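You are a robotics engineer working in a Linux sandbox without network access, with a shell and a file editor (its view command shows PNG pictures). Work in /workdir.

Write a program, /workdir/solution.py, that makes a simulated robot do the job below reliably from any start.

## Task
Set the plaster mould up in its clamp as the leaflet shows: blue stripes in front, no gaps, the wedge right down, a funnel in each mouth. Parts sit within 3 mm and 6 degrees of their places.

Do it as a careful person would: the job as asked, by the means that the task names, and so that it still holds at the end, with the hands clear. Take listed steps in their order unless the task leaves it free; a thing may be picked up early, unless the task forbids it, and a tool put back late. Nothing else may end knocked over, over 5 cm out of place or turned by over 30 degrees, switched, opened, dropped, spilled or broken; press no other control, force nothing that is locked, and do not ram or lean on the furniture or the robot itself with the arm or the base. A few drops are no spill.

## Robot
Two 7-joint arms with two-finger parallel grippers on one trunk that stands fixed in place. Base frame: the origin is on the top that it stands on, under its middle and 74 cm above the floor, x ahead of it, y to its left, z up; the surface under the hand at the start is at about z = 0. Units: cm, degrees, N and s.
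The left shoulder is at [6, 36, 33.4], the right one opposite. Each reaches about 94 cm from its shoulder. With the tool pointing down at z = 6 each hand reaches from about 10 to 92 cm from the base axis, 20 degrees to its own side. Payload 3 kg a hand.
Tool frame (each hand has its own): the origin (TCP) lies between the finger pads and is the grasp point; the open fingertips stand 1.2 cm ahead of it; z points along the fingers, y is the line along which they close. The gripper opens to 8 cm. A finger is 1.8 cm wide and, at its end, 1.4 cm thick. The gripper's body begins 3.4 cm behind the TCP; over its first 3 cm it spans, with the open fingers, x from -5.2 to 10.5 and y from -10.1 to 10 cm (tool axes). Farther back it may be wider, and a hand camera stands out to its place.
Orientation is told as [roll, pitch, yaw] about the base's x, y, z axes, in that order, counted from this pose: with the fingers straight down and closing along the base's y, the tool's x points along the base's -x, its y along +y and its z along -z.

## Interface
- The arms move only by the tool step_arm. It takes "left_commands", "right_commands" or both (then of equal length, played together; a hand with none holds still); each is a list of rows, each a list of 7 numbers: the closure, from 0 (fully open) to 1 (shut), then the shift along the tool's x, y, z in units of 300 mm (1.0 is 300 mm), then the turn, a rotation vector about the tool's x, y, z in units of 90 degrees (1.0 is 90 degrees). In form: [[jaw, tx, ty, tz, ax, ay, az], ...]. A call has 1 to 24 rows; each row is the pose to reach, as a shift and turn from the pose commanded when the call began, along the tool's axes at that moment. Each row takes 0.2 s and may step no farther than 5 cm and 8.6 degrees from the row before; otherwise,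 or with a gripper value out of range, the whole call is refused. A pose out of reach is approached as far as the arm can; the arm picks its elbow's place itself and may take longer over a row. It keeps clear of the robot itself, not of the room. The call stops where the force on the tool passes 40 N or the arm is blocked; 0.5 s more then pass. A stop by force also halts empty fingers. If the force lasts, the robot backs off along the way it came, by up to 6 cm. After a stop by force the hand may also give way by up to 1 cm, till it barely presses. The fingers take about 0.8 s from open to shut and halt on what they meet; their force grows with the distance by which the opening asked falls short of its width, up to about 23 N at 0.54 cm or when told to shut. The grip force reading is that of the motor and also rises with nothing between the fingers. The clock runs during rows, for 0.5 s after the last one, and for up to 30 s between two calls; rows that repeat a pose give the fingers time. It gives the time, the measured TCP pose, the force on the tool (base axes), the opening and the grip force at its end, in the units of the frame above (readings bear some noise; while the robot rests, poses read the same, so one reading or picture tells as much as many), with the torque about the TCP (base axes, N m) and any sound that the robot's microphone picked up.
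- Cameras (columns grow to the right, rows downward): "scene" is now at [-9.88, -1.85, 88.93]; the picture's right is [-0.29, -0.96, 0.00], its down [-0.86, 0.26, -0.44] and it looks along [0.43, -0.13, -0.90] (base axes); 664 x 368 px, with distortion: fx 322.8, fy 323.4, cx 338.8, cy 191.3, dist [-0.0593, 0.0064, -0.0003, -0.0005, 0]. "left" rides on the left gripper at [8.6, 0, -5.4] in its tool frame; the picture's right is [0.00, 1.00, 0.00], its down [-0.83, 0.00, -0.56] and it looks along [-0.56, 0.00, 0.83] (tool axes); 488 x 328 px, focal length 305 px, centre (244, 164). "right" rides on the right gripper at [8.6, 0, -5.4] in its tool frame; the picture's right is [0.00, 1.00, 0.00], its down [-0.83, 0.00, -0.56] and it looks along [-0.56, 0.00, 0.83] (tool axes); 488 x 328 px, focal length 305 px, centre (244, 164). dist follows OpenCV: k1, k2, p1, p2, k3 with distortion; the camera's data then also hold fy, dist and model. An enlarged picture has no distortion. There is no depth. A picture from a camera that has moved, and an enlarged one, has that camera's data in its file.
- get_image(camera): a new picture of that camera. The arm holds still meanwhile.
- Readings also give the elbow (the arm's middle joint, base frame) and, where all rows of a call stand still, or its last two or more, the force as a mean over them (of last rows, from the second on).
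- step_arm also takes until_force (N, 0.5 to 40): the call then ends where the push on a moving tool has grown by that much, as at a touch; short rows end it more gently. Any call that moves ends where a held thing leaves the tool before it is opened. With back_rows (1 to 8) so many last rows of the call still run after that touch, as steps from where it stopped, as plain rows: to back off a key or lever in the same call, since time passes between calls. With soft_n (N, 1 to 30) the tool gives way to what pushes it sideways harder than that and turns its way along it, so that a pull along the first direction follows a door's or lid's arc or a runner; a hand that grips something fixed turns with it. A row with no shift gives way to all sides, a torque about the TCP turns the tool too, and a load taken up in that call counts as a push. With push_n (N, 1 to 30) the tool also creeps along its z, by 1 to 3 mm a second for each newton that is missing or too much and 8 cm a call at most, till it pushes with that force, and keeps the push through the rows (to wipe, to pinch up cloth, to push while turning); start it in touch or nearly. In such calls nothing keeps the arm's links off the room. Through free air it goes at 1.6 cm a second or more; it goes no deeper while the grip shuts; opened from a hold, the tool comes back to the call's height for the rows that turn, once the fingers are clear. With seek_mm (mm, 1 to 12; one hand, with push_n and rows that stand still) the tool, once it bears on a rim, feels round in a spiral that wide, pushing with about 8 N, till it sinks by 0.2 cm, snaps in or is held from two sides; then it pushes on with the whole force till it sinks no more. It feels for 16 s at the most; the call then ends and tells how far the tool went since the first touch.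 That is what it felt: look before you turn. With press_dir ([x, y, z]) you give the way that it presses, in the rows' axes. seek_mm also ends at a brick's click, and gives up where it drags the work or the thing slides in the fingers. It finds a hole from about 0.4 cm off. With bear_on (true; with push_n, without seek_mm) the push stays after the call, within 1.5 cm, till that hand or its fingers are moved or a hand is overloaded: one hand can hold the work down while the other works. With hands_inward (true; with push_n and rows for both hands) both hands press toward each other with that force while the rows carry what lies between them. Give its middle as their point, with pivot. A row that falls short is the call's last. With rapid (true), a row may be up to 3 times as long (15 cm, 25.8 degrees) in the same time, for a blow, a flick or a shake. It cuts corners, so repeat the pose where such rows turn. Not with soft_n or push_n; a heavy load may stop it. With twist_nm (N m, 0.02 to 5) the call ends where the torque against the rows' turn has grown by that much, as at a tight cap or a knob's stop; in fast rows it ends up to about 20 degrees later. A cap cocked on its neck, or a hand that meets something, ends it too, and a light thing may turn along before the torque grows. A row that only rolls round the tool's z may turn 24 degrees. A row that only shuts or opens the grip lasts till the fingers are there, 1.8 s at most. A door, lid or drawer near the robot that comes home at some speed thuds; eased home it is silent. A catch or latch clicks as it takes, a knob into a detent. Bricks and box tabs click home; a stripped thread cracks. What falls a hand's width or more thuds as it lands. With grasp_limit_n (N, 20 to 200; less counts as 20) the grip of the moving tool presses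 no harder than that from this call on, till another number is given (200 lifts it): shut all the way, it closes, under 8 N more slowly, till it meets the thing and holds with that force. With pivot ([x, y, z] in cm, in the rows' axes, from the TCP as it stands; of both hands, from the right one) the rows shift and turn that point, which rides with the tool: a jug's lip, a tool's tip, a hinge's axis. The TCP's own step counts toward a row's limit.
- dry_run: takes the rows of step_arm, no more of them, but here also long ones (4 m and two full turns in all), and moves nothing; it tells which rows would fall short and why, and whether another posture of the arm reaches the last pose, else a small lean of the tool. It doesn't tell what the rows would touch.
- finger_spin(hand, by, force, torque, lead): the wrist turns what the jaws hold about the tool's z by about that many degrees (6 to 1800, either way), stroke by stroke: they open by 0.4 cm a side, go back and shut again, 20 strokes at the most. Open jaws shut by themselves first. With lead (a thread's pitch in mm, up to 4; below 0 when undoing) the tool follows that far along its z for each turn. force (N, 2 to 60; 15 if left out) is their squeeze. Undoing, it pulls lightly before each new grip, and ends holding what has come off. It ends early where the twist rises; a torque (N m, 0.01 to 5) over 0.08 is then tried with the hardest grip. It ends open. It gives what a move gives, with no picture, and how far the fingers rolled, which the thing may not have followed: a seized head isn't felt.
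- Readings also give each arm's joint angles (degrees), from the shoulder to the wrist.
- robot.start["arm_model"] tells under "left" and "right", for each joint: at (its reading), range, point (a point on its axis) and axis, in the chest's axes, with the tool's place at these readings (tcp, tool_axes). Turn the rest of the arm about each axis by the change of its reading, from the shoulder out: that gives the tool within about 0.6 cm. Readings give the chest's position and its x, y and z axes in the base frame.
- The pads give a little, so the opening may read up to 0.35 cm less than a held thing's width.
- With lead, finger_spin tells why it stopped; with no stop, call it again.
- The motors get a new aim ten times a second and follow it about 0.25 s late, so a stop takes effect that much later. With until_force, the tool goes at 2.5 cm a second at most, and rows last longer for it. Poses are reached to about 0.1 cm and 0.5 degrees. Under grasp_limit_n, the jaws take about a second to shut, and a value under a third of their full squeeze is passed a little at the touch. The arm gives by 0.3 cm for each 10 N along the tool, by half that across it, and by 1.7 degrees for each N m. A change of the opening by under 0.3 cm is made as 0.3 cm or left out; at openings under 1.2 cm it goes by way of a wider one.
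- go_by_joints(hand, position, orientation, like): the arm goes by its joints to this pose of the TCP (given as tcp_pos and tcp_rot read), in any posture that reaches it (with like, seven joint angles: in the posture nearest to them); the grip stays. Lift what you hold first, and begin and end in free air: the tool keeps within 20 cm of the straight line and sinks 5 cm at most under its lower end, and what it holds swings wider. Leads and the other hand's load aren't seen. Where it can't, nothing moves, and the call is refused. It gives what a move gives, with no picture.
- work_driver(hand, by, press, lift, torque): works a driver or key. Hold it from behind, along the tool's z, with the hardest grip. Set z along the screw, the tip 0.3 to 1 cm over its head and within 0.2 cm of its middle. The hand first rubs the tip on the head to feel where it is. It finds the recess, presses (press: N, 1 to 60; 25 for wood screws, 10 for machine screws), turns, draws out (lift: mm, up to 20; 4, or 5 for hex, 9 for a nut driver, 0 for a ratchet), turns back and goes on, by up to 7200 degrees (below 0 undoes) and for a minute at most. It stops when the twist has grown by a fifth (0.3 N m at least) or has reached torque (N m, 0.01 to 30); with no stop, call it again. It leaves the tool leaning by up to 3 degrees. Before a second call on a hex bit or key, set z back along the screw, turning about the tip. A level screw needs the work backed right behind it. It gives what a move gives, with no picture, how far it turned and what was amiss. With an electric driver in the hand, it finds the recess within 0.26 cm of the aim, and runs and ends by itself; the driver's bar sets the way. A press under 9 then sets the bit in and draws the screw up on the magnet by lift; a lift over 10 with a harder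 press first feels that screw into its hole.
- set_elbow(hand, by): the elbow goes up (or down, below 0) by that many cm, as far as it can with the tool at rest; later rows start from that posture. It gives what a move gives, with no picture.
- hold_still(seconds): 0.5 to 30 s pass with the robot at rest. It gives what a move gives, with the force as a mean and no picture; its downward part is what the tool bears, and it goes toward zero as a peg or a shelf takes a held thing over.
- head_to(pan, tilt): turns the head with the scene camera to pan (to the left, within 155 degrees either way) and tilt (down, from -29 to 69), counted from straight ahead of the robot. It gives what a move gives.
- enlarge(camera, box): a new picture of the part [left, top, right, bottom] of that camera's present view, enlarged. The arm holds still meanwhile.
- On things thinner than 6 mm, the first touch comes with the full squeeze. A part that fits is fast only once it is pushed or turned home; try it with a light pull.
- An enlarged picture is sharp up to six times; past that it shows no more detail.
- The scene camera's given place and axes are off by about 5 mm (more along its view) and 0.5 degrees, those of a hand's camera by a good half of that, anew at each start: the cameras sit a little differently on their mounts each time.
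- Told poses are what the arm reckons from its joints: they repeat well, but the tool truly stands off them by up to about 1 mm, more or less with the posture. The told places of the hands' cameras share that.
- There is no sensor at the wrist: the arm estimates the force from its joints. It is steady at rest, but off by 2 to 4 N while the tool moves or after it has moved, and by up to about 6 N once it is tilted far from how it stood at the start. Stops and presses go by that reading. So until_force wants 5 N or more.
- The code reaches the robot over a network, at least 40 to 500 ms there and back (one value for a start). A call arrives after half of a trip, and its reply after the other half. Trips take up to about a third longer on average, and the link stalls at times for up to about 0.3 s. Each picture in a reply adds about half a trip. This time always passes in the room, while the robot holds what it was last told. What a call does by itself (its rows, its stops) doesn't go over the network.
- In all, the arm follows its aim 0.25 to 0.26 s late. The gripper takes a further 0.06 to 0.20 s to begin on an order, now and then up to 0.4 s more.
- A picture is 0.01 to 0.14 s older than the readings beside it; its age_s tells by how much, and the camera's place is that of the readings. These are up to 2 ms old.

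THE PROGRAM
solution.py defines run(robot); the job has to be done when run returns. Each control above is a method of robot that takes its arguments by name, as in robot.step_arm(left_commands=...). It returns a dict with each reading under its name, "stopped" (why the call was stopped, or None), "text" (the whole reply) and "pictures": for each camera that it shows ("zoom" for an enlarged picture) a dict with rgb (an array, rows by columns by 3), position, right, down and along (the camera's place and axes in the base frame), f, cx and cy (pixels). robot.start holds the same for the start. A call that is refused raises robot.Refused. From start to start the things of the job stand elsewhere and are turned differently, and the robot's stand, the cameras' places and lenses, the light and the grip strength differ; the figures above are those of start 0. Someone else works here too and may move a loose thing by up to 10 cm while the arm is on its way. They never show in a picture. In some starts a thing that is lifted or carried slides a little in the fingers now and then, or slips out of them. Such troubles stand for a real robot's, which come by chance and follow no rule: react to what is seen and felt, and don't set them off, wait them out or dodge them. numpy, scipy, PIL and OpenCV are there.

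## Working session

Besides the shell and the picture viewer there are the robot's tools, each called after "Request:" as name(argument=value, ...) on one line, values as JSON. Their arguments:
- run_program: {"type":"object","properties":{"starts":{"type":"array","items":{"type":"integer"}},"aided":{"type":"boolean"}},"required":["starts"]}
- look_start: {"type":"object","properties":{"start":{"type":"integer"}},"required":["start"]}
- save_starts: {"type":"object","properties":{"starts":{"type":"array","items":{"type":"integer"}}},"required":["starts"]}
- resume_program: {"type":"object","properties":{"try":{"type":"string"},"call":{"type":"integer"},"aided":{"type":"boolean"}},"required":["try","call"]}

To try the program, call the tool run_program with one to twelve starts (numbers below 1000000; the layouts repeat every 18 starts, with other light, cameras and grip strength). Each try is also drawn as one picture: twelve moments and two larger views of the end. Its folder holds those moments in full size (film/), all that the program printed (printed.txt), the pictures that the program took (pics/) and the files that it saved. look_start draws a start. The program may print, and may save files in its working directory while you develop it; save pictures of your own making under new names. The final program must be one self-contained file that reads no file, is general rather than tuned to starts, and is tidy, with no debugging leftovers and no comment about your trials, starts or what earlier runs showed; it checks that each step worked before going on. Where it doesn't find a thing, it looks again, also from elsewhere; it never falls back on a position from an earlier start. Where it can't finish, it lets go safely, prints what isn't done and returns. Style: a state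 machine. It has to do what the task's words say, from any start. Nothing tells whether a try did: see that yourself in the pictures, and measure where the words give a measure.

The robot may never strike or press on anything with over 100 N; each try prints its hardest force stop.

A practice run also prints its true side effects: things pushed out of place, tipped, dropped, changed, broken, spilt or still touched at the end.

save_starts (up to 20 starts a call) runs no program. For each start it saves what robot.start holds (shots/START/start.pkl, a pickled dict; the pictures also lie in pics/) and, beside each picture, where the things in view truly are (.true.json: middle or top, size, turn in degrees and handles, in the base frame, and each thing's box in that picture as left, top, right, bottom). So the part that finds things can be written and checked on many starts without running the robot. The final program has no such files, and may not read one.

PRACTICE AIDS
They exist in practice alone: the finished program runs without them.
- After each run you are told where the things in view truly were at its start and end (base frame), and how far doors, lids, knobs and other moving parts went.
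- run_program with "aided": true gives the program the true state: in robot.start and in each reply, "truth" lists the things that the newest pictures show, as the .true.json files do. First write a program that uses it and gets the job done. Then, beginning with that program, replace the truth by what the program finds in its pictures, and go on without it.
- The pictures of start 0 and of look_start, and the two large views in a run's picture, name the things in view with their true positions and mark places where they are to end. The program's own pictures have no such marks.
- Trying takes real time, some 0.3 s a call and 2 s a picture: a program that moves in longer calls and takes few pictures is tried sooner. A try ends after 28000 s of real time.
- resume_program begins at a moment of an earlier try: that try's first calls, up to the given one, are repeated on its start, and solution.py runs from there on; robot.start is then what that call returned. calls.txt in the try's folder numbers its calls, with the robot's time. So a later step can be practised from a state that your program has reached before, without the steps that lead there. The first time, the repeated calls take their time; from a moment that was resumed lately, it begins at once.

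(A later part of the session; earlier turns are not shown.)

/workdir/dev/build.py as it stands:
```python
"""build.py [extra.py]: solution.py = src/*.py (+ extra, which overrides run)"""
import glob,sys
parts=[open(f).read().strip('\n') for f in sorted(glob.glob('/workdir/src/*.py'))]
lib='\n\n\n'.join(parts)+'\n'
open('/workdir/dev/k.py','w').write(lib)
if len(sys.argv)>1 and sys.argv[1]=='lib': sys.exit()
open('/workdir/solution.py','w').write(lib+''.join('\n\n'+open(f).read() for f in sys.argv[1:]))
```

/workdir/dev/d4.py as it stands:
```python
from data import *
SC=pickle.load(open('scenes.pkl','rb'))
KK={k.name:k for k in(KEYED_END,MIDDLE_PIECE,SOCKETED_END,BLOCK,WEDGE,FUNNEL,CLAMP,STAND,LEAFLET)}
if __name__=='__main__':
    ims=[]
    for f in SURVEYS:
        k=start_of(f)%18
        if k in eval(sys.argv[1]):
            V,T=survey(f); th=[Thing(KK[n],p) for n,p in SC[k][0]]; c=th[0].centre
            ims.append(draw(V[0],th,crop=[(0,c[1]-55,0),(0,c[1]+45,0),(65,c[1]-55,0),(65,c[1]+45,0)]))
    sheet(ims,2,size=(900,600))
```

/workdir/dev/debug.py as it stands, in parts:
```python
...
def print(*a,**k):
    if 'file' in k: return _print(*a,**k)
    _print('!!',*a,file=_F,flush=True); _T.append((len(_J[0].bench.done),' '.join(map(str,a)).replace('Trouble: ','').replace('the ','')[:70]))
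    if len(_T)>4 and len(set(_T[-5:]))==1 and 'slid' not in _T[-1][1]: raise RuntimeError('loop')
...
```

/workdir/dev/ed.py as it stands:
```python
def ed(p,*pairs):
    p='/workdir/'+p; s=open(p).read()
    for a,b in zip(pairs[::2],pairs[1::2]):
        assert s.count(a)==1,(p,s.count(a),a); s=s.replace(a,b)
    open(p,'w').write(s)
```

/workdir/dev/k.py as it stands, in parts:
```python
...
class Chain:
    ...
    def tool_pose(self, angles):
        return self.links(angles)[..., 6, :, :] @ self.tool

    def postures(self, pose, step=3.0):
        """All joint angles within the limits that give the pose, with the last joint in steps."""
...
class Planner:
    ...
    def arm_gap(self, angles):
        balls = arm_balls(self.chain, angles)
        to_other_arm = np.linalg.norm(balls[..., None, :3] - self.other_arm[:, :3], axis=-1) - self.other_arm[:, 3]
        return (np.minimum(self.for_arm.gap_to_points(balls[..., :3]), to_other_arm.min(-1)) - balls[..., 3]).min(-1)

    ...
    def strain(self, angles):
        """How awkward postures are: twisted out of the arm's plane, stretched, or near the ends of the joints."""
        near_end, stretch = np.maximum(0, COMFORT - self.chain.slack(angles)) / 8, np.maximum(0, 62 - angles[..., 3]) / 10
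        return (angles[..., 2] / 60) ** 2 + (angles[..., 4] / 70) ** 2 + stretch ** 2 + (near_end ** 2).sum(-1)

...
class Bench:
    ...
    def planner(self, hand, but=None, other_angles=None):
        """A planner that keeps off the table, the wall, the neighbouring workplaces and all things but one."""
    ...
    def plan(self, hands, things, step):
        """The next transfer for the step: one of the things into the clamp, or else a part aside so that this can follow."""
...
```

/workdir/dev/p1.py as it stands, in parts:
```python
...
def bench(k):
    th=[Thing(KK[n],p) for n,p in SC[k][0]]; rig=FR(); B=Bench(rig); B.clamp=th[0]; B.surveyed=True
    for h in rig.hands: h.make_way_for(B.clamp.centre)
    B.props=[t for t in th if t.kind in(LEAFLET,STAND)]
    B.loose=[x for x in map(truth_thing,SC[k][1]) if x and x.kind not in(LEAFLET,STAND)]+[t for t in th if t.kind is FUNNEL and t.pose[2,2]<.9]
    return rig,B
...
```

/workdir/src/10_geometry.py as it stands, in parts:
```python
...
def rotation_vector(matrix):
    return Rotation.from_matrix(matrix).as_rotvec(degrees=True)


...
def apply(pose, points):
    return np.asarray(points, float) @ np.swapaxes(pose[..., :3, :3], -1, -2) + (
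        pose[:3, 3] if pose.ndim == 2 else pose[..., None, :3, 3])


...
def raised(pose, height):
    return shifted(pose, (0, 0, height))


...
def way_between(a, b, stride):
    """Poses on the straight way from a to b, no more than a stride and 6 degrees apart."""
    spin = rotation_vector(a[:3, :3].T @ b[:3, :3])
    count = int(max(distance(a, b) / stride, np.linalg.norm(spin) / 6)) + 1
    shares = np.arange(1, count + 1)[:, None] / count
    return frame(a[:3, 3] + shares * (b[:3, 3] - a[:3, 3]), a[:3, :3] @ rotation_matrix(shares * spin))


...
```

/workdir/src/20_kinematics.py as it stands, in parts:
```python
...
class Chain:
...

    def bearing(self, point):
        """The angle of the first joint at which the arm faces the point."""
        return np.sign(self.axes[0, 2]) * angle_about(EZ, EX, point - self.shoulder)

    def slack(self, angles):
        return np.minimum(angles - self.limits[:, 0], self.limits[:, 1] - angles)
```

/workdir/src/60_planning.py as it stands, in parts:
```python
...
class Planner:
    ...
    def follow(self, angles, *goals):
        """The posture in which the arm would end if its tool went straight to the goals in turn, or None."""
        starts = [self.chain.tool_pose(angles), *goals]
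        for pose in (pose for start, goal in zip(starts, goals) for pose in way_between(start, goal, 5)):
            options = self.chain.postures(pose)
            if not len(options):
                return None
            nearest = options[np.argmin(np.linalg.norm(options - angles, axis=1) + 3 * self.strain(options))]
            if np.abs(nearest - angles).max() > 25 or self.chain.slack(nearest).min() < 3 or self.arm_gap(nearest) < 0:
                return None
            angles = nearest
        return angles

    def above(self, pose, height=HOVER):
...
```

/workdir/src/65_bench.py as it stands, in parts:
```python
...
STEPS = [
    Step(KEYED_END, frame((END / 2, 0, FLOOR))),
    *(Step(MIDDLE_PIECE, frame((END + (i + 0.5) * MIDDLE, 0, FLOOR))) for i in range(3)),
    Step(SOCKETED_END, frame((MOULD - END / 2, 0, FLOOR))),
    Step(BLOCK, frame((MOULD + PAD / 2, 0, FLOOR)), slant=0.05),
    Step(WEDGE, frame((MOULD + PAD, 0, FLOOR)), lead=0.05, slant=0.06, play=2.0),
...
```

```bash
cd /workdir/dev; python3 - <<'E'
from p1 import *
rig,B=bench(0)
for st in STEPS[:6]:
    c=[t for t in B.loose if t.kind is st.kind]; m=B.plan(rig.hands,c,st); t=m.thing; h=m.hand
    P=B.planner(h,but=t); q=m.above_thing; print(m.cost,q,h.chain.tool_pose(q)[:3,3])
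    for pose in way_between(h.chain.tool_pose(q),raised(t.pose@m.grasp,2.5),5):
        o=h.chain.postures(pose); n=o[np.argmin(np.linalg.norm(o-q,axis=1)+3*P.strain(o))]; print('   ',n,P.arm_gap(n)); q=n
    if not m.final: break
    B.loose.remove(t); B.done.append(st)
E
```

```text
1.797557205467755 [ 58.76   8.66  14.2  138.09  -3.83  33.57 -79.  ] [ 20.29 -11.55  15.3 ]
    [ 55.4   13.48  17.01 138.16  -8.05  29.17 -76.  ] 4.464666322038038
    [ 55.28  18.48  16.43 137.66 -12.22  25.06 -73.  ] 4.4613913082952195
1.0394527921605514 [ 46.61  -2.5    0.84 153.12   6.35  33.17  38.  ] [32.95  6.01 14.7 ]
    [ 35.17   3.11  12.28 153.28   6.03  27.44  38.  ] 5.95104673507373
    [ 38.98   9.06   8.4  152.86   5.66  21.91  38.  ] 5.971989439268501
2.943583848341359 [  6.48  -7.47 -26.42 158.61 -15.7   30.87 -55.  ] [ 41.6  -48.51  14.7 ]
    [-36.48  -0.66  17.34 158.92 -11.    23.97 -58.  ] 16.614235721147242
    [-32.06   6.18  11.11 158.05 -18.82  18.54 -52.  ] 14.530320179100897
8.584839891885602 [ -7.78 -16.74 -21.42 167.25  -5.91  68.7    5.  ] [ 22.26 -44.43  14.7 ]
    [-13.21  -8.79 -14.99 167.58  -2.75  60.98   2.  ] 15.137794970419414
    [ 43.13  -2.07 -71.43 167.11  -2.9   53.61   2.  ] 13.343363579583034
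```

```bash
cd /workdir/dev; python3 - <<'E'
from ed import ed
ed('src/20_kinematics.py','''    def bearing(self, point):''','''    def steered(self, angles, pose):
        """The posture next to the given one that gives the pose, sparing joints near their ends; or None."""
        for _ in range(6):
            links = self.links(angles)
            tool = links[6] @ self.tool
            error = np.r_[(pose - tool)[:3, 3], rotation_vector(pose[:3, :3] @ tool[:3, :3].T)]
            if np.abs(error).max() < 0.1:
                return angles
            axes = np.einsum("nij,nj->ni", links[:, :3, :3], self.axes)
            levers = tool[:3, 3] - apply(links, self.points[:, None])[:, 0]
            jacobian = np.c_[np.radians(np.cross(axes, levers)), axes].T
            spared = np.clip(self.slack(angles) / 20, 0.1, 1)[:, None] * jacobian.T
            angles = angles + spared @ np.linalg.solve(jacobian @ spared + 1e-3 * np.eye(6), error)
        return None

    def bearing(self, point):''')
ed('src/60_planning.py','''        starts = [self.chain.tool_pose(angles), *goals]
        for pose in (pose for start, goal in zip(starts, goals) for pose in way_between(start, goal, 5)):
            options = self.chain.postures(pose)
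            if not len(options):
                return None
            nearest = options[np.argmin(np.linalg.norm(options - angles, axis=1) + 3 * self.strain(options))]
            if np.abs(nearest - angles).max() > 25 or self.chain.slack(nearest).min() < 3 or self.arm_gap(nearest) < 0:
                return None
            angles = nearest
        return angles
''','''        starts, postures = [self.chain.tool_pose(angles), *goals], [angles]
        for pose in (pose for start, goal in zip(starts, goals) for pose in way_between(start, goal, 5)):
            postures.append(self.chain.steered(postures[-1], pose))
            if postures[-1] is None or np.abs(postures[-1] - postures[-2]).max() > 25:
                return None
        postures = np.array(postures[1:])
        return postures[-1] if self.chain.slack(postures).min() > 3 and self.arm_gap(postures).min() > 0 else None
''')
E
python3 build.py lib; time python3 l1.py
```

```text
 0 keL2:7/8/42 miL1:6/13/43 miR3:7/11/45 miR8:4/8/43 >miR2:6/11/44 soR3:8/13/45 prL7:9/11/42 weL7:7/11/42 fuL4:9/13/42 fuL4:10/15/43 fuL4:10/15/43 fuL2:10/15/43 1.0s
 1 keL4:5/8/43 miL2:7/11/44 miR1:7/13/42 miL3:6/11/45 soR6:8/13/42 prR4:6/11/42 weL7:9/13/45 >weL4:5/5/41 >weL8:8/13/43 fuR1:6/13/42 fuL3:10/15/43 fuL3:10/15/45 fuL1:10/15/43 0.9s
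 2 keR3:6/11/45 miL1:7/11/44 miR6:5/11/42 miL4:6/11/45 >prR3:7/13/46 >miL1:6/11/45 soL2:12/13/45 weL8:4/8/79 >prR7:6/11/42 weL8:5/11/79 fuR2:8/13/44 fuR2:10/15/43 fuL2:10/15/43 fuL2:10/15/43 0.5s
 3 keR2:6/11/42 miL1:7/13/42 miR1:5/8/43 miL3:10/11/45 soL3:12/13/42 prL8:9/13/42 weL1:7/11/42 fuL2:5/13/42 fuL3:10/15/43 fuL4:10/15/43 fuL1:10/15/43 0.7s
 4 keR5:5/5/41 miR4:5/8/42 miR7:6/13/42 miR8:4/11/46 >miR2:6/11/45 soR3:7/13/44 prR5:5/11/43 weR11:HIGH fuL10:6/13/42 fuR13:HIGH fuR14:11/15/43 fuR10:10/15/43 1.0s
 5 keL2:5/11/42 miL2:5/8/42 miL2:10/13/44 miL1:8/11/44 soL3:9/13/44 prL7:5/11/42 weL3:8/13/45 >weL8:9/13/43 fuL2:11/13/42 fuR3:12/15/43 fuL10:12/15/43 fuL2:11/15/43 0.8s
 6 keR2:8/11/44 miL1:6/13/42 miL1:7/11/44 miL4:4/5/40 soR2:7/13/42 prR6:6/8/44 >prR4:7/13/42 weR5:8/11/45 >weL8:8/13/43 fuL2:10/12/44 fuL2:10/15/43 fuL2:10/15/43 fuL1:10/15/43 0.7s
 7 keL2:7/11/44 miL1:4/5/40 miL1:6/13/44 miR11:6/11/45 >miR1:7/11/44 soR2:5/13/43 prL8:8/11/44 weL2:9/11/44 fuL2:6/13/42 fuL1:6/15/45 fuL1:9/15/43 fuL2:10/15/45 0.7s
 8 keL2:5/8/42 miL2:6/11/45 miR3:6/11/45 miR4:5/13/42 soL2:9/13/44 prL5:8/11/44 weL6:8/11/80 >weL12:6/12/47 fuL4:9/13/42 fuL1:9/15/43 fuR5:10/15/43 fuL1:10/15/43 0.9s
 9 keR4:9/11/45 miL1:8/11/44 miL1:5/5/41 miR4:7/13/42 soL4:10/13/47 prL10:8/15/50 >prL9:7/13/42 weL6:9/11/42 fuL2:7/13/42 fuL4:10/15/43 fuL5:10/15/43 fuL3:10/15/43 0.8s
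11 keR2:6/11/44 miL2:8/11/44 miL1:6/11/44 miR8:5/8/42 soR4:11/13/43 prR13:3/5/40 >prL4:5/11/43 weL1:7/11/42 fuR2:9/13/42 fuL2:10/15/43 fuL2:10/15/43 fuL2:10/15/43 0.7s
13 keL6:5/5/41 miL2:7/13/42 miR1:6/11/44 miL12:5/8/42 soR2:10/13/42 prL4:8/11/42 >weL4:10/15/47 >weR2:5/5/41 >weL9:7/13/49 fuL2:5/13/43 fuL3:11/15/43 fuL4:10/15/43 fuL1:11/15/43 1.1s
14 keL2:5/11/42 miL3:7/11/45 miL6:6/8/42 weR8:8/11/80 >miL9:8/18/58 >miL1:8/13/44 soR8:7/11/43 prL5:7/11/45 >prL4:8/11/46 weL8:8/13/43 fuR1:6/13/42 fuL4:10/15/43 fuL5:10/15/43 fuL1:9/13/42 1.0s
16 keR2:6/11/42 miR2:6/13/42 miL1:7/11/44 miL5:5/11/45 soL2:7/13/44 prL5:6/11/42 weR14:HIGH >weL8:8/13/43 fuR7:6/13/43 fuL2:10/15/43 fuL3:10/15/43 fuL1:10/15/43 0.6s
real	4m33.764s
user	8m15.056s
sys	0m33.540s
```

```bash
cd /workdir && wc -l src/*.py && cat src/55_robot.py src/60_planning.py
```

```text
   147 src/10_geometry.py
    80 src/20_kinematics.py
    85 src/30_shapes.py
   110 src/35_parts.py
   231 src/40_vision.py
   215 src/45_finding.py
    39 src/50_body.py
   129 src/55_robot.py
   294 src/60_planning.py
   209 src/65_bench.py
   411 src/70_job.py
  1950 total
# ---------------------------------------------------------------- driving the robot

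ROW_TIME = 0.2


class Trouble(Exception):
    """Something did not go as planned."""


class Rig:
    """The robot with its latest readings."""

    def __init__(self, robot):
        self.robot, self.readings = robot, dict(robot.start)
        chest = frame_of_axes(self.readings["chest position"], self.readings["chest axes"])
        self.hands = [Hand(self, side, Chain(self.readings["arm_model"][side], chest)) for side in HANDS]
        self.head_eye = Eye()

    def call(self, control, **arguments):
        try:
            reply = getattr(self.robot, control)(**arguments)
        except self.robot.Refused as refusal:
            raise Trouble(f"{control} was refused: {refusal}") from None
        self.readings.update(reply)
        return reply

    def balls(self):
        return np.vstack([part for hand in self.hands
                          for part in (finger_balls(hand.pose, hand.width), arm_balls(hand.chain, hand.angles))])

    def overview(self, pan):
        """A sharp picture of the table from the head, pasted together from enlargements."""
        self.call("head_to", pan=pan, tilt=62)
        self.call("hold_still", seconds=0.5)
        height, width = self.robot.start["pictures"]["scene"]["rgb"].shape[:2]
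        boxes = [(0, 0, 1, 1)] + [(x, y, x + 0.32, y + 0.34) for x in (0.08, 0.34, 0.6) for y in (0.1, 0.38, 0.66)]
        pictures = [self.call("enlarge", camera="scene", box=box.tolist())["pictures"]["zoom"]
                    for box in np.multiply(boxes, (width, height) * 2).astype(int)]
        told = frame_of_axes(pictures[0]["position"], [pictures[0][axis] for axis in ("right", "down", "along")])
        return View(self.head_eye, told, pictures, self.balls())


class Hand:
    def __init__(self, rig, side, chain):
        self.rig, self.side, self.chain = rig, side, chain
        self.eye, self.closure, self.aside = Eye(), 0.0, ASIDE
        self.shunned, self.refused = [], []

    @property
    def other(self):
        return next(hand for hand in self.rig.hands if hand is not self)

    def reading(self, name):
        return np.array(self.rig.readings[f"{self.side}_{name}"], float)

    @property
    def pose(self):
        rotation = Rotation.from_euler("xyz", self.reading("tcp_rot"), degrees=True).as_matrix()
        return frame(self.reading("tcp_pos"), rotation @ TOOL_DOWN)

    @property
    def angles(self):
        return self.reading("joint angles")

    @property
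    def width(self):
        return float(self.reading("gripper_width"))

    @property
    def gripping(self):
        return self.closure == 1 and self.width > 0.5

    @property
    def astray(self):
        """How far the tool is from its place at the side."""
        return distance(self.pose, self.chain.tool_pose(self.aside))

    def make_way_for(self, point):
        """Choose the place at the side so that the other arm can work at the point."""
        self.aside = np.r_[np.clip(self.chain.bearing(point) - 50, -70, ASIDE[0]), ASIDE[1:]]

    def shuns(self, pose):
        """Whether the pose is like one that the arm could not get to."""
        return any(distance(pose, other) < 3 and angle_between(pose, other) < 12 for other in self.shunned)

    def balks_at(self, path):
        """Whether a path of postures leads through the middle of a swing that the robot has refused."""
        return any(np.abs(path - (a + b) / 2).max(1).min() < 0.35 * np.abs(b - a).max() for a, b in self.refused)

    def send(self, poses, **options):
        """Take the tool through the poses, one a row; tells whether nothing stopped it."""
        changes = inverse(self.pose) @ poses
        rows = np.c_[np.full(len(poses), self.closure), changes[:, :3, 3] / 30, rotation_vector(changes[:, :3, :3]) / 90]
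        return not self.rig.call("step_arm", **{f"{self.side}_commands": rows.tolist()}, **options)["stopped"]

    def glide(self, goal, speed=8.0, **options):
        """Go straight towards the goal at the speed (cm/s), or faster if it is far."""
        return self.send(way_between(self.pose, goal, max(ROW_TIME * speed, distance(self.pose, goal) / 23.9)), **options)

    def trace(self, poses):
        """Go along a way of poses, in parts short enough to keep to it well."""
        return all(self.send(part) for part in np.array_split(poses, len(poses) // 16 + 1))

    def reach(self, goal, speed=2.5, force=8):
        """Go straight towards the goal until something pushes back; tells whether the tool got there."""
        return self.glide(goal, speed, until_force=force) and distance(self.pose, goal) < 0.5

    def swing(self, angles):
        """Go by the joints to the posture; tells whether the robot took that on."""
        goal = self.chain.tool_pose(angles)
        orientation = Rotation.from_matrix(goal[:3, :3] @ TOOL_DOWN).as_euler("xyz", degrees=True)
        try:
            reply = self.rig.call("go_by_joints", hand=self.side, position=goal[:3, 3].tolist(),
                                  orientation=orientation.tolist(), like=angles.tolist())
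        except Trouble:
            self.refused.append((self.angles, angles))
            return False
        if reply["stopped"] or distance(self.pose, goal) > 2:
            raise Trouble(f"the {self.side} arm was stopped on its way: {reply['stopped']}")
        return True

    def set_jaws(self, width):
        self.closure = float(np.clip(1 - width / FULLY_OPEN, 0, 1))
        self.rig.call("step_arm", **{f"{self.side}_commands": [[self.closure, 0, 0, 0, 0, 0, 0]] * 2})

    def look(self):
        self.rig.call("hold_still", seconds=0.5)
        picture = self.rig.call("get_image", camera=self.side)["pictures"][self.side]
        return View(self.eye, self.pose @ HAND_CAMERA, [picture], self.rig.balls())
# ---------------------------------------------------------------- planning

HOVER, SLIDE, SAFE_GAP, TIGHT_GAP, STEEPEST = 9.0, 1.5, 1.5, 0.3, 62
CARRYING_HEIGHTS, COMFORT = (3.2, 5.3, 8, 11, 12.5, 15, 18), 20


def awkwardness(poses):
    """Cost of tool poses by how far the fingers lean and their closing line slopes; infinite where it is too far."""
    lean = np.degrees(np.arccos(np.clip(-poses[..., 2, 2], -1, 1)))
    slope = np.degrees(np.arcsin(np.clip(np.abs(poses[..., 2, 1]), 0, 1)))
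    return np.where((lean < STEEPEST) & (slope < 40), (lean / 30) ** 2 + (slope / 8) ** 2, np.inf)


@dataclass
class Grasps:
    """Ways to hold a thing: tool poses in its frame, its width there, how far the jaws open for it and how poor each is."""
    poses: np.ndarray
    widths: np.ndarray
    openings: np.ndarray
    costs: np.ndarray


def grasps_of(kind, *families):
    """Each family is a closing axis, a width, the play of the open jaws and grasp points with their costs.

    It costs more if the hand's camera then sees the thing end-on and cannot tell how it turns in the jaws.
    """
    rows = []
    for axis, width, play, points in families:
        for sign, angle in itertools.product((1, -1), range(0, 360, 5)):
            z = turn(unit(axis), angle) @ unit(np.cross(axis, np.cross(axis, EZ)))
            rotation = np.transpose([np.cross(sign * unit(axis), z), sign * unit(axis), z])
            rows += [(frame(point, rotation), width, min(FULLY_OPEN, width + play), cost) for *point, cost in points]
    poses, widths, openings, costs = map(np.array, zip(*rows))
    across_sight = unit(np.cross(kind.shape.centre - (poses @ HAND_CAMERA)[:, :3, 3], poses[:, :3, 1]))
    end_on = np.maximum(0, 0.5 - np.ptp(across_sight @ kind.shape.corners.T, axis=1) / (2 * kind.shape.radius))
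    free = hand_boxes(FULLY_OPEN).gap(poses, kind.boxes) > 0.65
    return Grasps(poses[free], widths[free], openings[free], (costs + 25 * end_on)[free])


def slab_grasps(kind, thickness, height):
    side = max(0.5, thickness / 2 - 1.1)
    levels = ((height - 2.1, 0.0), (height - 1.5, 0.3), (height - 0.9, 1.0), (height - 0.2, 2.5),
              (height / 2, 0.0), (2.1, 0.0), (1.2, 0.5))
    return grasps_of(kind, (EY, WIDTH, 2.0, [(x, 0, z, cost + abs(x)) for x in (-side, 0, side) for z, cost in levels]),
                     (EX, thickness, 2.0, [(0, y, z, cost + 2) for y in (-1.9, 1.9) for z, cost in levels]))


GRASPS = {
    KEYED_END: slab_grasps(KEYED_END, END, HEIGHT), SOCKETED_END: slab_grasps(SOCKETED_END, END, HEIGHT),
    MIDDLE_PIECE: slab_grasps(MIDDLE_PIECE, MIDDLE, HEIGHT), BLOCK: slab_grasps(BLOCK, PAD, 7.0),
    WEDGE: grasps_of(WEDGE, (EY, 4.4, 1.6, [((1.56 + z / 8) * (0.5 + share), 0, z, abs(z - 8.4) / 3 + 2 * abs(share))
                                            for share in (-0.4, -0.2, 0, 0.2, 0.4) for z in (1.4, 3.0, 4.7, 6.5, 8.4, 9.3, 10.1)]),
                     (EX + WEDGE_SLANT, 2.3, 2.4, [(1.15, y, 5.8, 2 + abs(y)) for y in (-1, 0, 1)])),
    FUNNEL: grasps_of(FUNNEL, *((turn(EZ, yaw) @ EY, 3.5, 1.2, [(0, 0, 3.2, 0.0), (0, 0, 3.7, 0.4), (0, 0, 4.2, 2.0)])
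                                for yaw in range(0, 180, 15))),
}


@dataclass
class Transfer:
    """How a hand takes a thing to a goal pose, or with no width pushes it there, and its postures above both."""
    hand: Hand
    thing: Thing
    grasp: np.ndarray
    width: float
    opening: float
    goal: np.ndarray
    above_thing: np.ndarray
    above_goal: np.ndarray
    cost: float
    final: bool = False


def cheapest(transfers, good_enough=2.5):
    best = None
    for transfer in filter(None, transfers):
        best = transfer if best is None or transfer.cost < best.cost else best
        if best.cost < good_enough:
            break
    return best


class Planner:
    """Finds grasps, postures and ways for one hand among the things as they stand."""

    def __init__(self, hand, other_angles, things, limits):
        self.hand, self.chain, self.estimates = hand, hand.chain, {}
        self.other_arm = arm_balls(hand.other.chain, other_angles) + (0, 0, 0, 2 * SAFE_GAP)
        self.on_table = Boxes.joined(thing.boxes for thing in things)
        surroundings = [limits, hand_boxes(FULLY_OPEN).at(hand.other.chain.tool_pose(other_angles))]
        self.for_hand = Boxes.joined(surroundings + [thing.boxes.grown(2.5 * (thing.kind is ARM_BASE)) for thing in things])
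        self.for_arm = Boxes.joined(surroundings + [
            thing.boxes for thing in things if np.linalg.norm(thing.pose[:2, 3] - self.chain.shoulder[:2]) > 1])

    def hand_gap(self, poses, boxes):
        to_other_arm = boxes.gap_to_points(apply(inverse(poses), self.other_arm[:, :3])) - self.other_arm[:, 3]
        return np.minimum(boxes.gap(poses, self.for_hand), to_other_arm.min(-1))

    def arm_gap(self, angles):
        balls = arm_balls(self.chain, angles)
        to_other_arm = np.linalg.norm(balls[..., None, :3] - self.other_arm[:, :3], axis=-1) - self.other_arm[:, 3]
        return (np.minimum(self.for_arm.gap_to_points(balls[..., :3]), to_other_arm.min(-1)) - balls[..., 3]).min(-1)

    def crowding(self, poses, openings, shifts):
        """Cost of tool poses by the room that the hand has there and at the shifts from there; infinite with too little."""
        gaps = np.zeros(len(poses))
        for opening in np.unique(openings):
            chosen = openings == opening
            gaps[chosen] = np.min([self.hand_gap(shifted(poses[chosen], shift), hand_boxes(opening)) for shift in shifts], 0)
        return np.where(gaps > TIGHT_GAP, 2 * np.maximum(0, SAFE_GAP - gaps) ** 2, np.inf)

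    def strain(self, angles):
        """How awkward postures are: twisted out of the arm's plane, stretched, or near the ends of the joints."""
        near_end, stretch = np.maximum(0, COMFORT - self.chain.slack(angles)) / 8, np.maximum(0, 62 - angles[..., 3]) / 10
        return (angles[..., 2] / 60) ** 2 + (angles[..., 4] / 70) ** 2 + stretch ** 2 + (near_end ** 2).sum(-1)

    def follow(self, angles, *goals):
        """The posture in which the arm would end if its tool went straight to the goals in turn, or None."""
        starts, postures = [self.chain.tool_pose(angles), *goals], [angles]
        for pose in (pose for start, goal in zip(starts, goals) for pose in way_between(start, goal, 5)):
            postures.append(self.chain.steered(postures[-1], pose))
            if postures[-1] is None or np.abs(postures[-1] - postures[-2]).max() > 25:
                return None
        postures = np.array(postures[1:])
        return postures[-1] if self.chain.slack(postures).min() > 3 and self.arm_gap(postures).min() > 0 else None

    def above(self, pose, height=HOVER):
        """The cost and the posture of the easiest way to be above the pose and go straight down to it."""
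        if self.hand.shuns(pose) or self.hand.shuns(raised(pose, height)):
            return np.inf, None
        options = self.chain.postures(pose)
        options = options[self.chain.slack(options).min(1) > 3]
        gaps = self.arm_gap(options) if len(options) else np.zeros(0)
        options, gaps = options[gaps > 0.5], gaps[gaps > 0.5]
        costs = self.strain(options) + np.abs(options - self.hand.angles).max(1, initial=0) / 150 + np.maximum(0, 4 - gaps) / 2
        for i in np.argsort(costs)[:12:4]:
            upper = self.follow(options[i], raised(pose, height))
            if upper is not None:
                return (costs[i] + self.strain(upper)) / 2 + np.maximum(0, 4 - self.arm_gap(upper)), upper
        return np.inf, None

    def estimate(self, pose):
        """The cost of being above the pose, taken from a pose next to it where that is known."""
        key = (*np.rint(pose[:3, 3] / 3), *np.rint(pose[:3, 1:3].ravel() * 8))
        if key not in self.estimates:
            self.estimates[key] = self.above(pose)[0]
        return self.estimates[key]

    def transfer(self, thing, goals, lead, held=None):
        """The best way to take the thing to one of the goals (pose, cost), coming down a lead beside it, or None."""
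        grasps, upward = held or GRASPS[thing.kind], np.array([0, 2, 5, HOVER])[:, None] * EZ
        picks = thing.pose @ grasps.poses
        pick_costs = np.zeros(len(picks)) if held else grasps.costs + awkwardness(picks)
        usable = np.flatnonzero(np.isfinite(pick_costs))
        if not held:
            pick_costs[usable] += self.crowding(picks[usable], grasps.openings[usable], upward)
        goals = [(pose @ symmetry, cost) for pose, cost in goals for symmetry in symmetries(thing.kind)]
        poses, goal_costs = map(np.array, zip(*goals))
        leaning = frame(rotation=poses[:, None, :3, :3] @ grasps.poses[usable, :3, :3])
        totals = goal_costs[:, None] + pick_costs[usable] + awkwardness(leaning)
        order = np.argsort(totals, axis=None)[:min(4000, np.isfinite(totals).sum())]
        goal_of, grasp_of, totals = order // len(usable), usable[order % len(usable)], totals.ravel()[order]
        places = poses[goal_of] @ grasps.poses[grasp_of]
        totals += self.crowding(places, grasps.openings[grasp_of], [0 * lead, *(upward + lead)])
        totals += self.crowding(places, grasps.widths[grasp_of], [0 * lead, lead]) / 2
        best, bound = None, np.inf
        for n in np.argsort(totals)[:np.isfinite(totals).sum()]:
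            i, place = grasp_of[n], shifted(places[n], lead)
            rough = totals[n] + (0 if held or totals[n] >= bound else self.estimate(picks[i]))
            if rough < bound and rough + self.estimate(place) < bound:
                (pick_cost, start), (place_cost, end) = (0, None) if held else self.above(picks[i]), self.above(place, HOVER + SLIDE)
                if totals[n] + pick_cost + place_cost < bound:
                    bound = totals[n] + pick_cost + place_cost
                    best = Transfer(self.hand, thing, grasps.poses[i], grasps.widths[i], grasps.openings[i],
                                    poses[goal_of[n]], start, end, bound)
        return best

    def path(self, start, end):
        return start + np.linspace(0, 1, 3 + int(np.abs(end - start).max() / 2.5))[:, None] * (end - start)

    def route(self, goal, boxes):
        """Postures through which the arm swings to the goal without touching anything, or None."""
        start = self.hand.angles
        ends = np.array([start, goal])
        hand_margin = min(SAFE_GAP, self.hand_gap(self.chain.tool_pose(ends), boxes).min() - 0.2)
        arm_margin = min(SAFE_GAP, self.arm_gap(ends).min() - 0.2)

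        def free(a, b):
            path = self.path(a, b)
            return (not self.hand.balks_at(path) and self.arm_gap(path).min() > arm_margin
                    and self.hand_gap(self.chain.tool_pose(path), boxes).min() > hand_margin)

        for stops in itertools.chain([[start, goal]], self.detours(start, goal), self.wanderings(start, goal, free)):
            if all(free(a, b) for a, b in zip(stops, stops[1:])):
                return [leg for a, b in zip(stops, stops[1:]) for leg in self.legs(a, b)]
        return None

    def detours(self, start, goal):
        """Ways that lead up, across and down again, the shortest first."""
        def stations(angles, other):
            pose, towards = self.chain.tool_pose(np.array([angles, other]))
            higher = [self.follow(angles, raised(pose, height)) for height in (7, 16)]
            ways = [[]] + [[posture] for posture in higher]
            if higher[0] is not None:
                across = (towards - pose)[:3, 3] * (1, 1, 0)
                ways += [[higher[0], self.follow(higher[0], shifted(pose, 7 * EZ + share * across))] for share in (0.5, 1)]
            aloft = np.array([np.clip(self.chain.bearing(pose[:3, 3]), -90, 50), -15, 0, 115, 0, 80, angles[6]])
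            return [way for way in ways + [[higher[0], aloft], [aloft]]
                    if not any(stop is None or self.hand.shuns(self.chain.tool_pose(stop)) for stop in way)]

        def length(stops):
            highest = self.chain.tool_pose(np.array(stops))[:, 2, 3].max()
            return sum(np.abs(b - a).max() + 15 for a, b in zip(stops, stops[1:])) + 5 * highest

        ways = itertools.product(stations(start, goal), stations(goal, start))
        yield from sorted(([start, *up, *down[::-1], goal] for up, down in ways), key=length)

    def wanderings(self, start, goal, free):
        """Ways found by growing random trees of postures from both ends until they meet."""
        dice, trees = np.random.default_rng(len(self.hand.refused)), ([[start]], [[goal]])
        low, high = self.chain.limits.T + [[10], [-10]]

        def nearest(tree, posture):
            return min(tree, key=lambda way: np.abs(way[-1] - posture).sum())

        for side in (0, 1) * 300:
            aim = np.clip(dice.dirichlet([0.7] * 3) @ [start, goal, ASIDE] + dice.normal(0, 20, 7), low, high)
            way = nearest(trees[side], aim)
            stop = way[-1] + (aim - way[-1]) * min(1, 20 / np.abs(aim - way[-1]).max())
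            if free(way[-1], stop):
                trees[side].append(way + [stop])
                rest = nearest(trees[1 - side], stop)
                if free(stop, rest[-1]):
                    stops = (way + [stop] + rest[::-1])[::1 - 2 * side]
                    for i in range(len(stops) - 2, 0, -1):
                        if free(stops[i - 1], stops[i + 1]):
                            del stops[i]
                    yield stops

    def low_way(self, move, goal, boxes):
        """Poses that carry a thing to above the goal low over the table, and round other things if they can; or None."""
        start, shares = self.hand.pose, np.linspace(0, 1, 40)[:, None]
        turning = frame(rotation=self.chain.tool_pose(self.hand.angles + shares * (move.above_goal - self.hand.angles))[:, :3, :3])
        corners = apply(turning @ inverse(move.grasp), move.thing.kind.shape.corners)
        bends = np.random.default_rng(0).normal(0, 1, (40, 2, 3)) * np.linspace(0, 14, 40)[:, None, None]
        lines = start[:3, 3] + shares * (goal - start)[:3, 3] + np.sin(np.pi * shares * (1, 2)) @ bends
        lines[..., 2] = -corners[..., 2].min(1)
        poses, heights = shifted(turning, lines), np.full(lines.shape[:2], np.inf)
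        margin = min(SAFE_GAP, self.hand_gap(raised(np.array([start, goal]), HOVER), boxes).min() - 0.2)
        for height in CARRYING_HEIGHTS:
            blocked = np.isinf(heights)
            heights[blocked] = np.where(self.hand_gap(raised(poses[blocked], height), boxes) > margin, height, np.inf)
        heights = maximum_filter1d(heights, 3)
        room = self.on_table.gap_to_points(lines + corners.mean(1)) - move.thing.kind.shape.radius
        risks = (heights + 10 * np.clip(1 - room / 3, 0, 1)) * (0.3 + np.linalg.norm(np.gradient(lines, axis=1), axis=2))
        for i in np.argsort(risks.sum(1))[:min(6, np.isfinite(heights).all(1).sum())]:
            stops = shifted(poses[i], heights[i, :, None] * EZ)
            way = np.concatenate([way_between(a, b, 2.5) for a, b in zip([start, *stops], stops)])
            if self.hand_gap(stops, boxes).min() > margin and self.follow(self.hand.angles, *stops, goal) is not None:
                return way
        return None

    def legs(self, start, end):
        """A swing cut into parts on which the tool keeps near the straight line, as the robot asks."""
        points = self.chain.tool_pose(self.path(start, end))[:, :3, 3]
        line = np.linspace(points[0], points[-1], len(points))
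        if np.linalg.norm(points - line, axis=1).max() < 12 and points[:, 2].min() > line[:, 2].min() - 3:
            return [end]
        return self.legs(start, (start + end) / 2) + self.legs((start + end) / 2, end)

    def stances(self, poses, costs, height):
        """Of the tool poses, those that the hand can come down to from the height, each with its posture there, the best first."""
        ways = [(cost + strain, pose, posture) for pose, cost in zip(poses, costs) if np.isfinite(cost)
                for strain, posture in [self.above(pose, height)] if posture is not None]
        return [way[1:] for way in sorted(ways, key=lambda way: way[0])]

    def viewpoints(self, target, sights):
        """Postures that aim the hand's camera at the target from the sights (bearing, elevation, range, cost), the best first."""
        bearing, elevation, reach, costs = np.transpose(sights)
        level = turn(EZ, bearing) @ EX
        along = -(np.cos(np.radians(elevation))[:, None] * level + np.sin(np.radians(elevation))[:, None] * EZ)
        right = np.cross(level, EZ)
        cameras = frame(target - reach[:, None] * along, np.stack([right, np.cross(along, right), along], -1))
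        poses = cameras @ inverse(HAND_CAMERA)
        free = self.hand_gap(poses, hand_boxes(FULLY_OPEN)) > SAFE_GAP + 0.5
        return [posture for _, posture in self.stances(poses, np.where(free, costs, np.inf), 0)]

    def pushes(self, point, yaws, stroke=np.zeros(3)):
        """Poses and postures that put the shut fingertips at the point, with room for a stroke, the best first."""
        rotations = [turn(EZ, yaw) @ turn(EY, lean) @ TOOL_DOWN for yaw in yaws for lean in (0, -18, 18, -35, 35)]
        poses = frame(point, rotations) @ frame(-FINGERTIP * EZ)
        shifts = [share * stroke + height * EZ for share in (0, 0.5, 1) for height in (0, 2, 5, HOVER)]
        return self.stances(poses, 3 * awkwardness(poses) + self.crowding(poses, np.zeros(len(poses)), shifts), HOVER)
```

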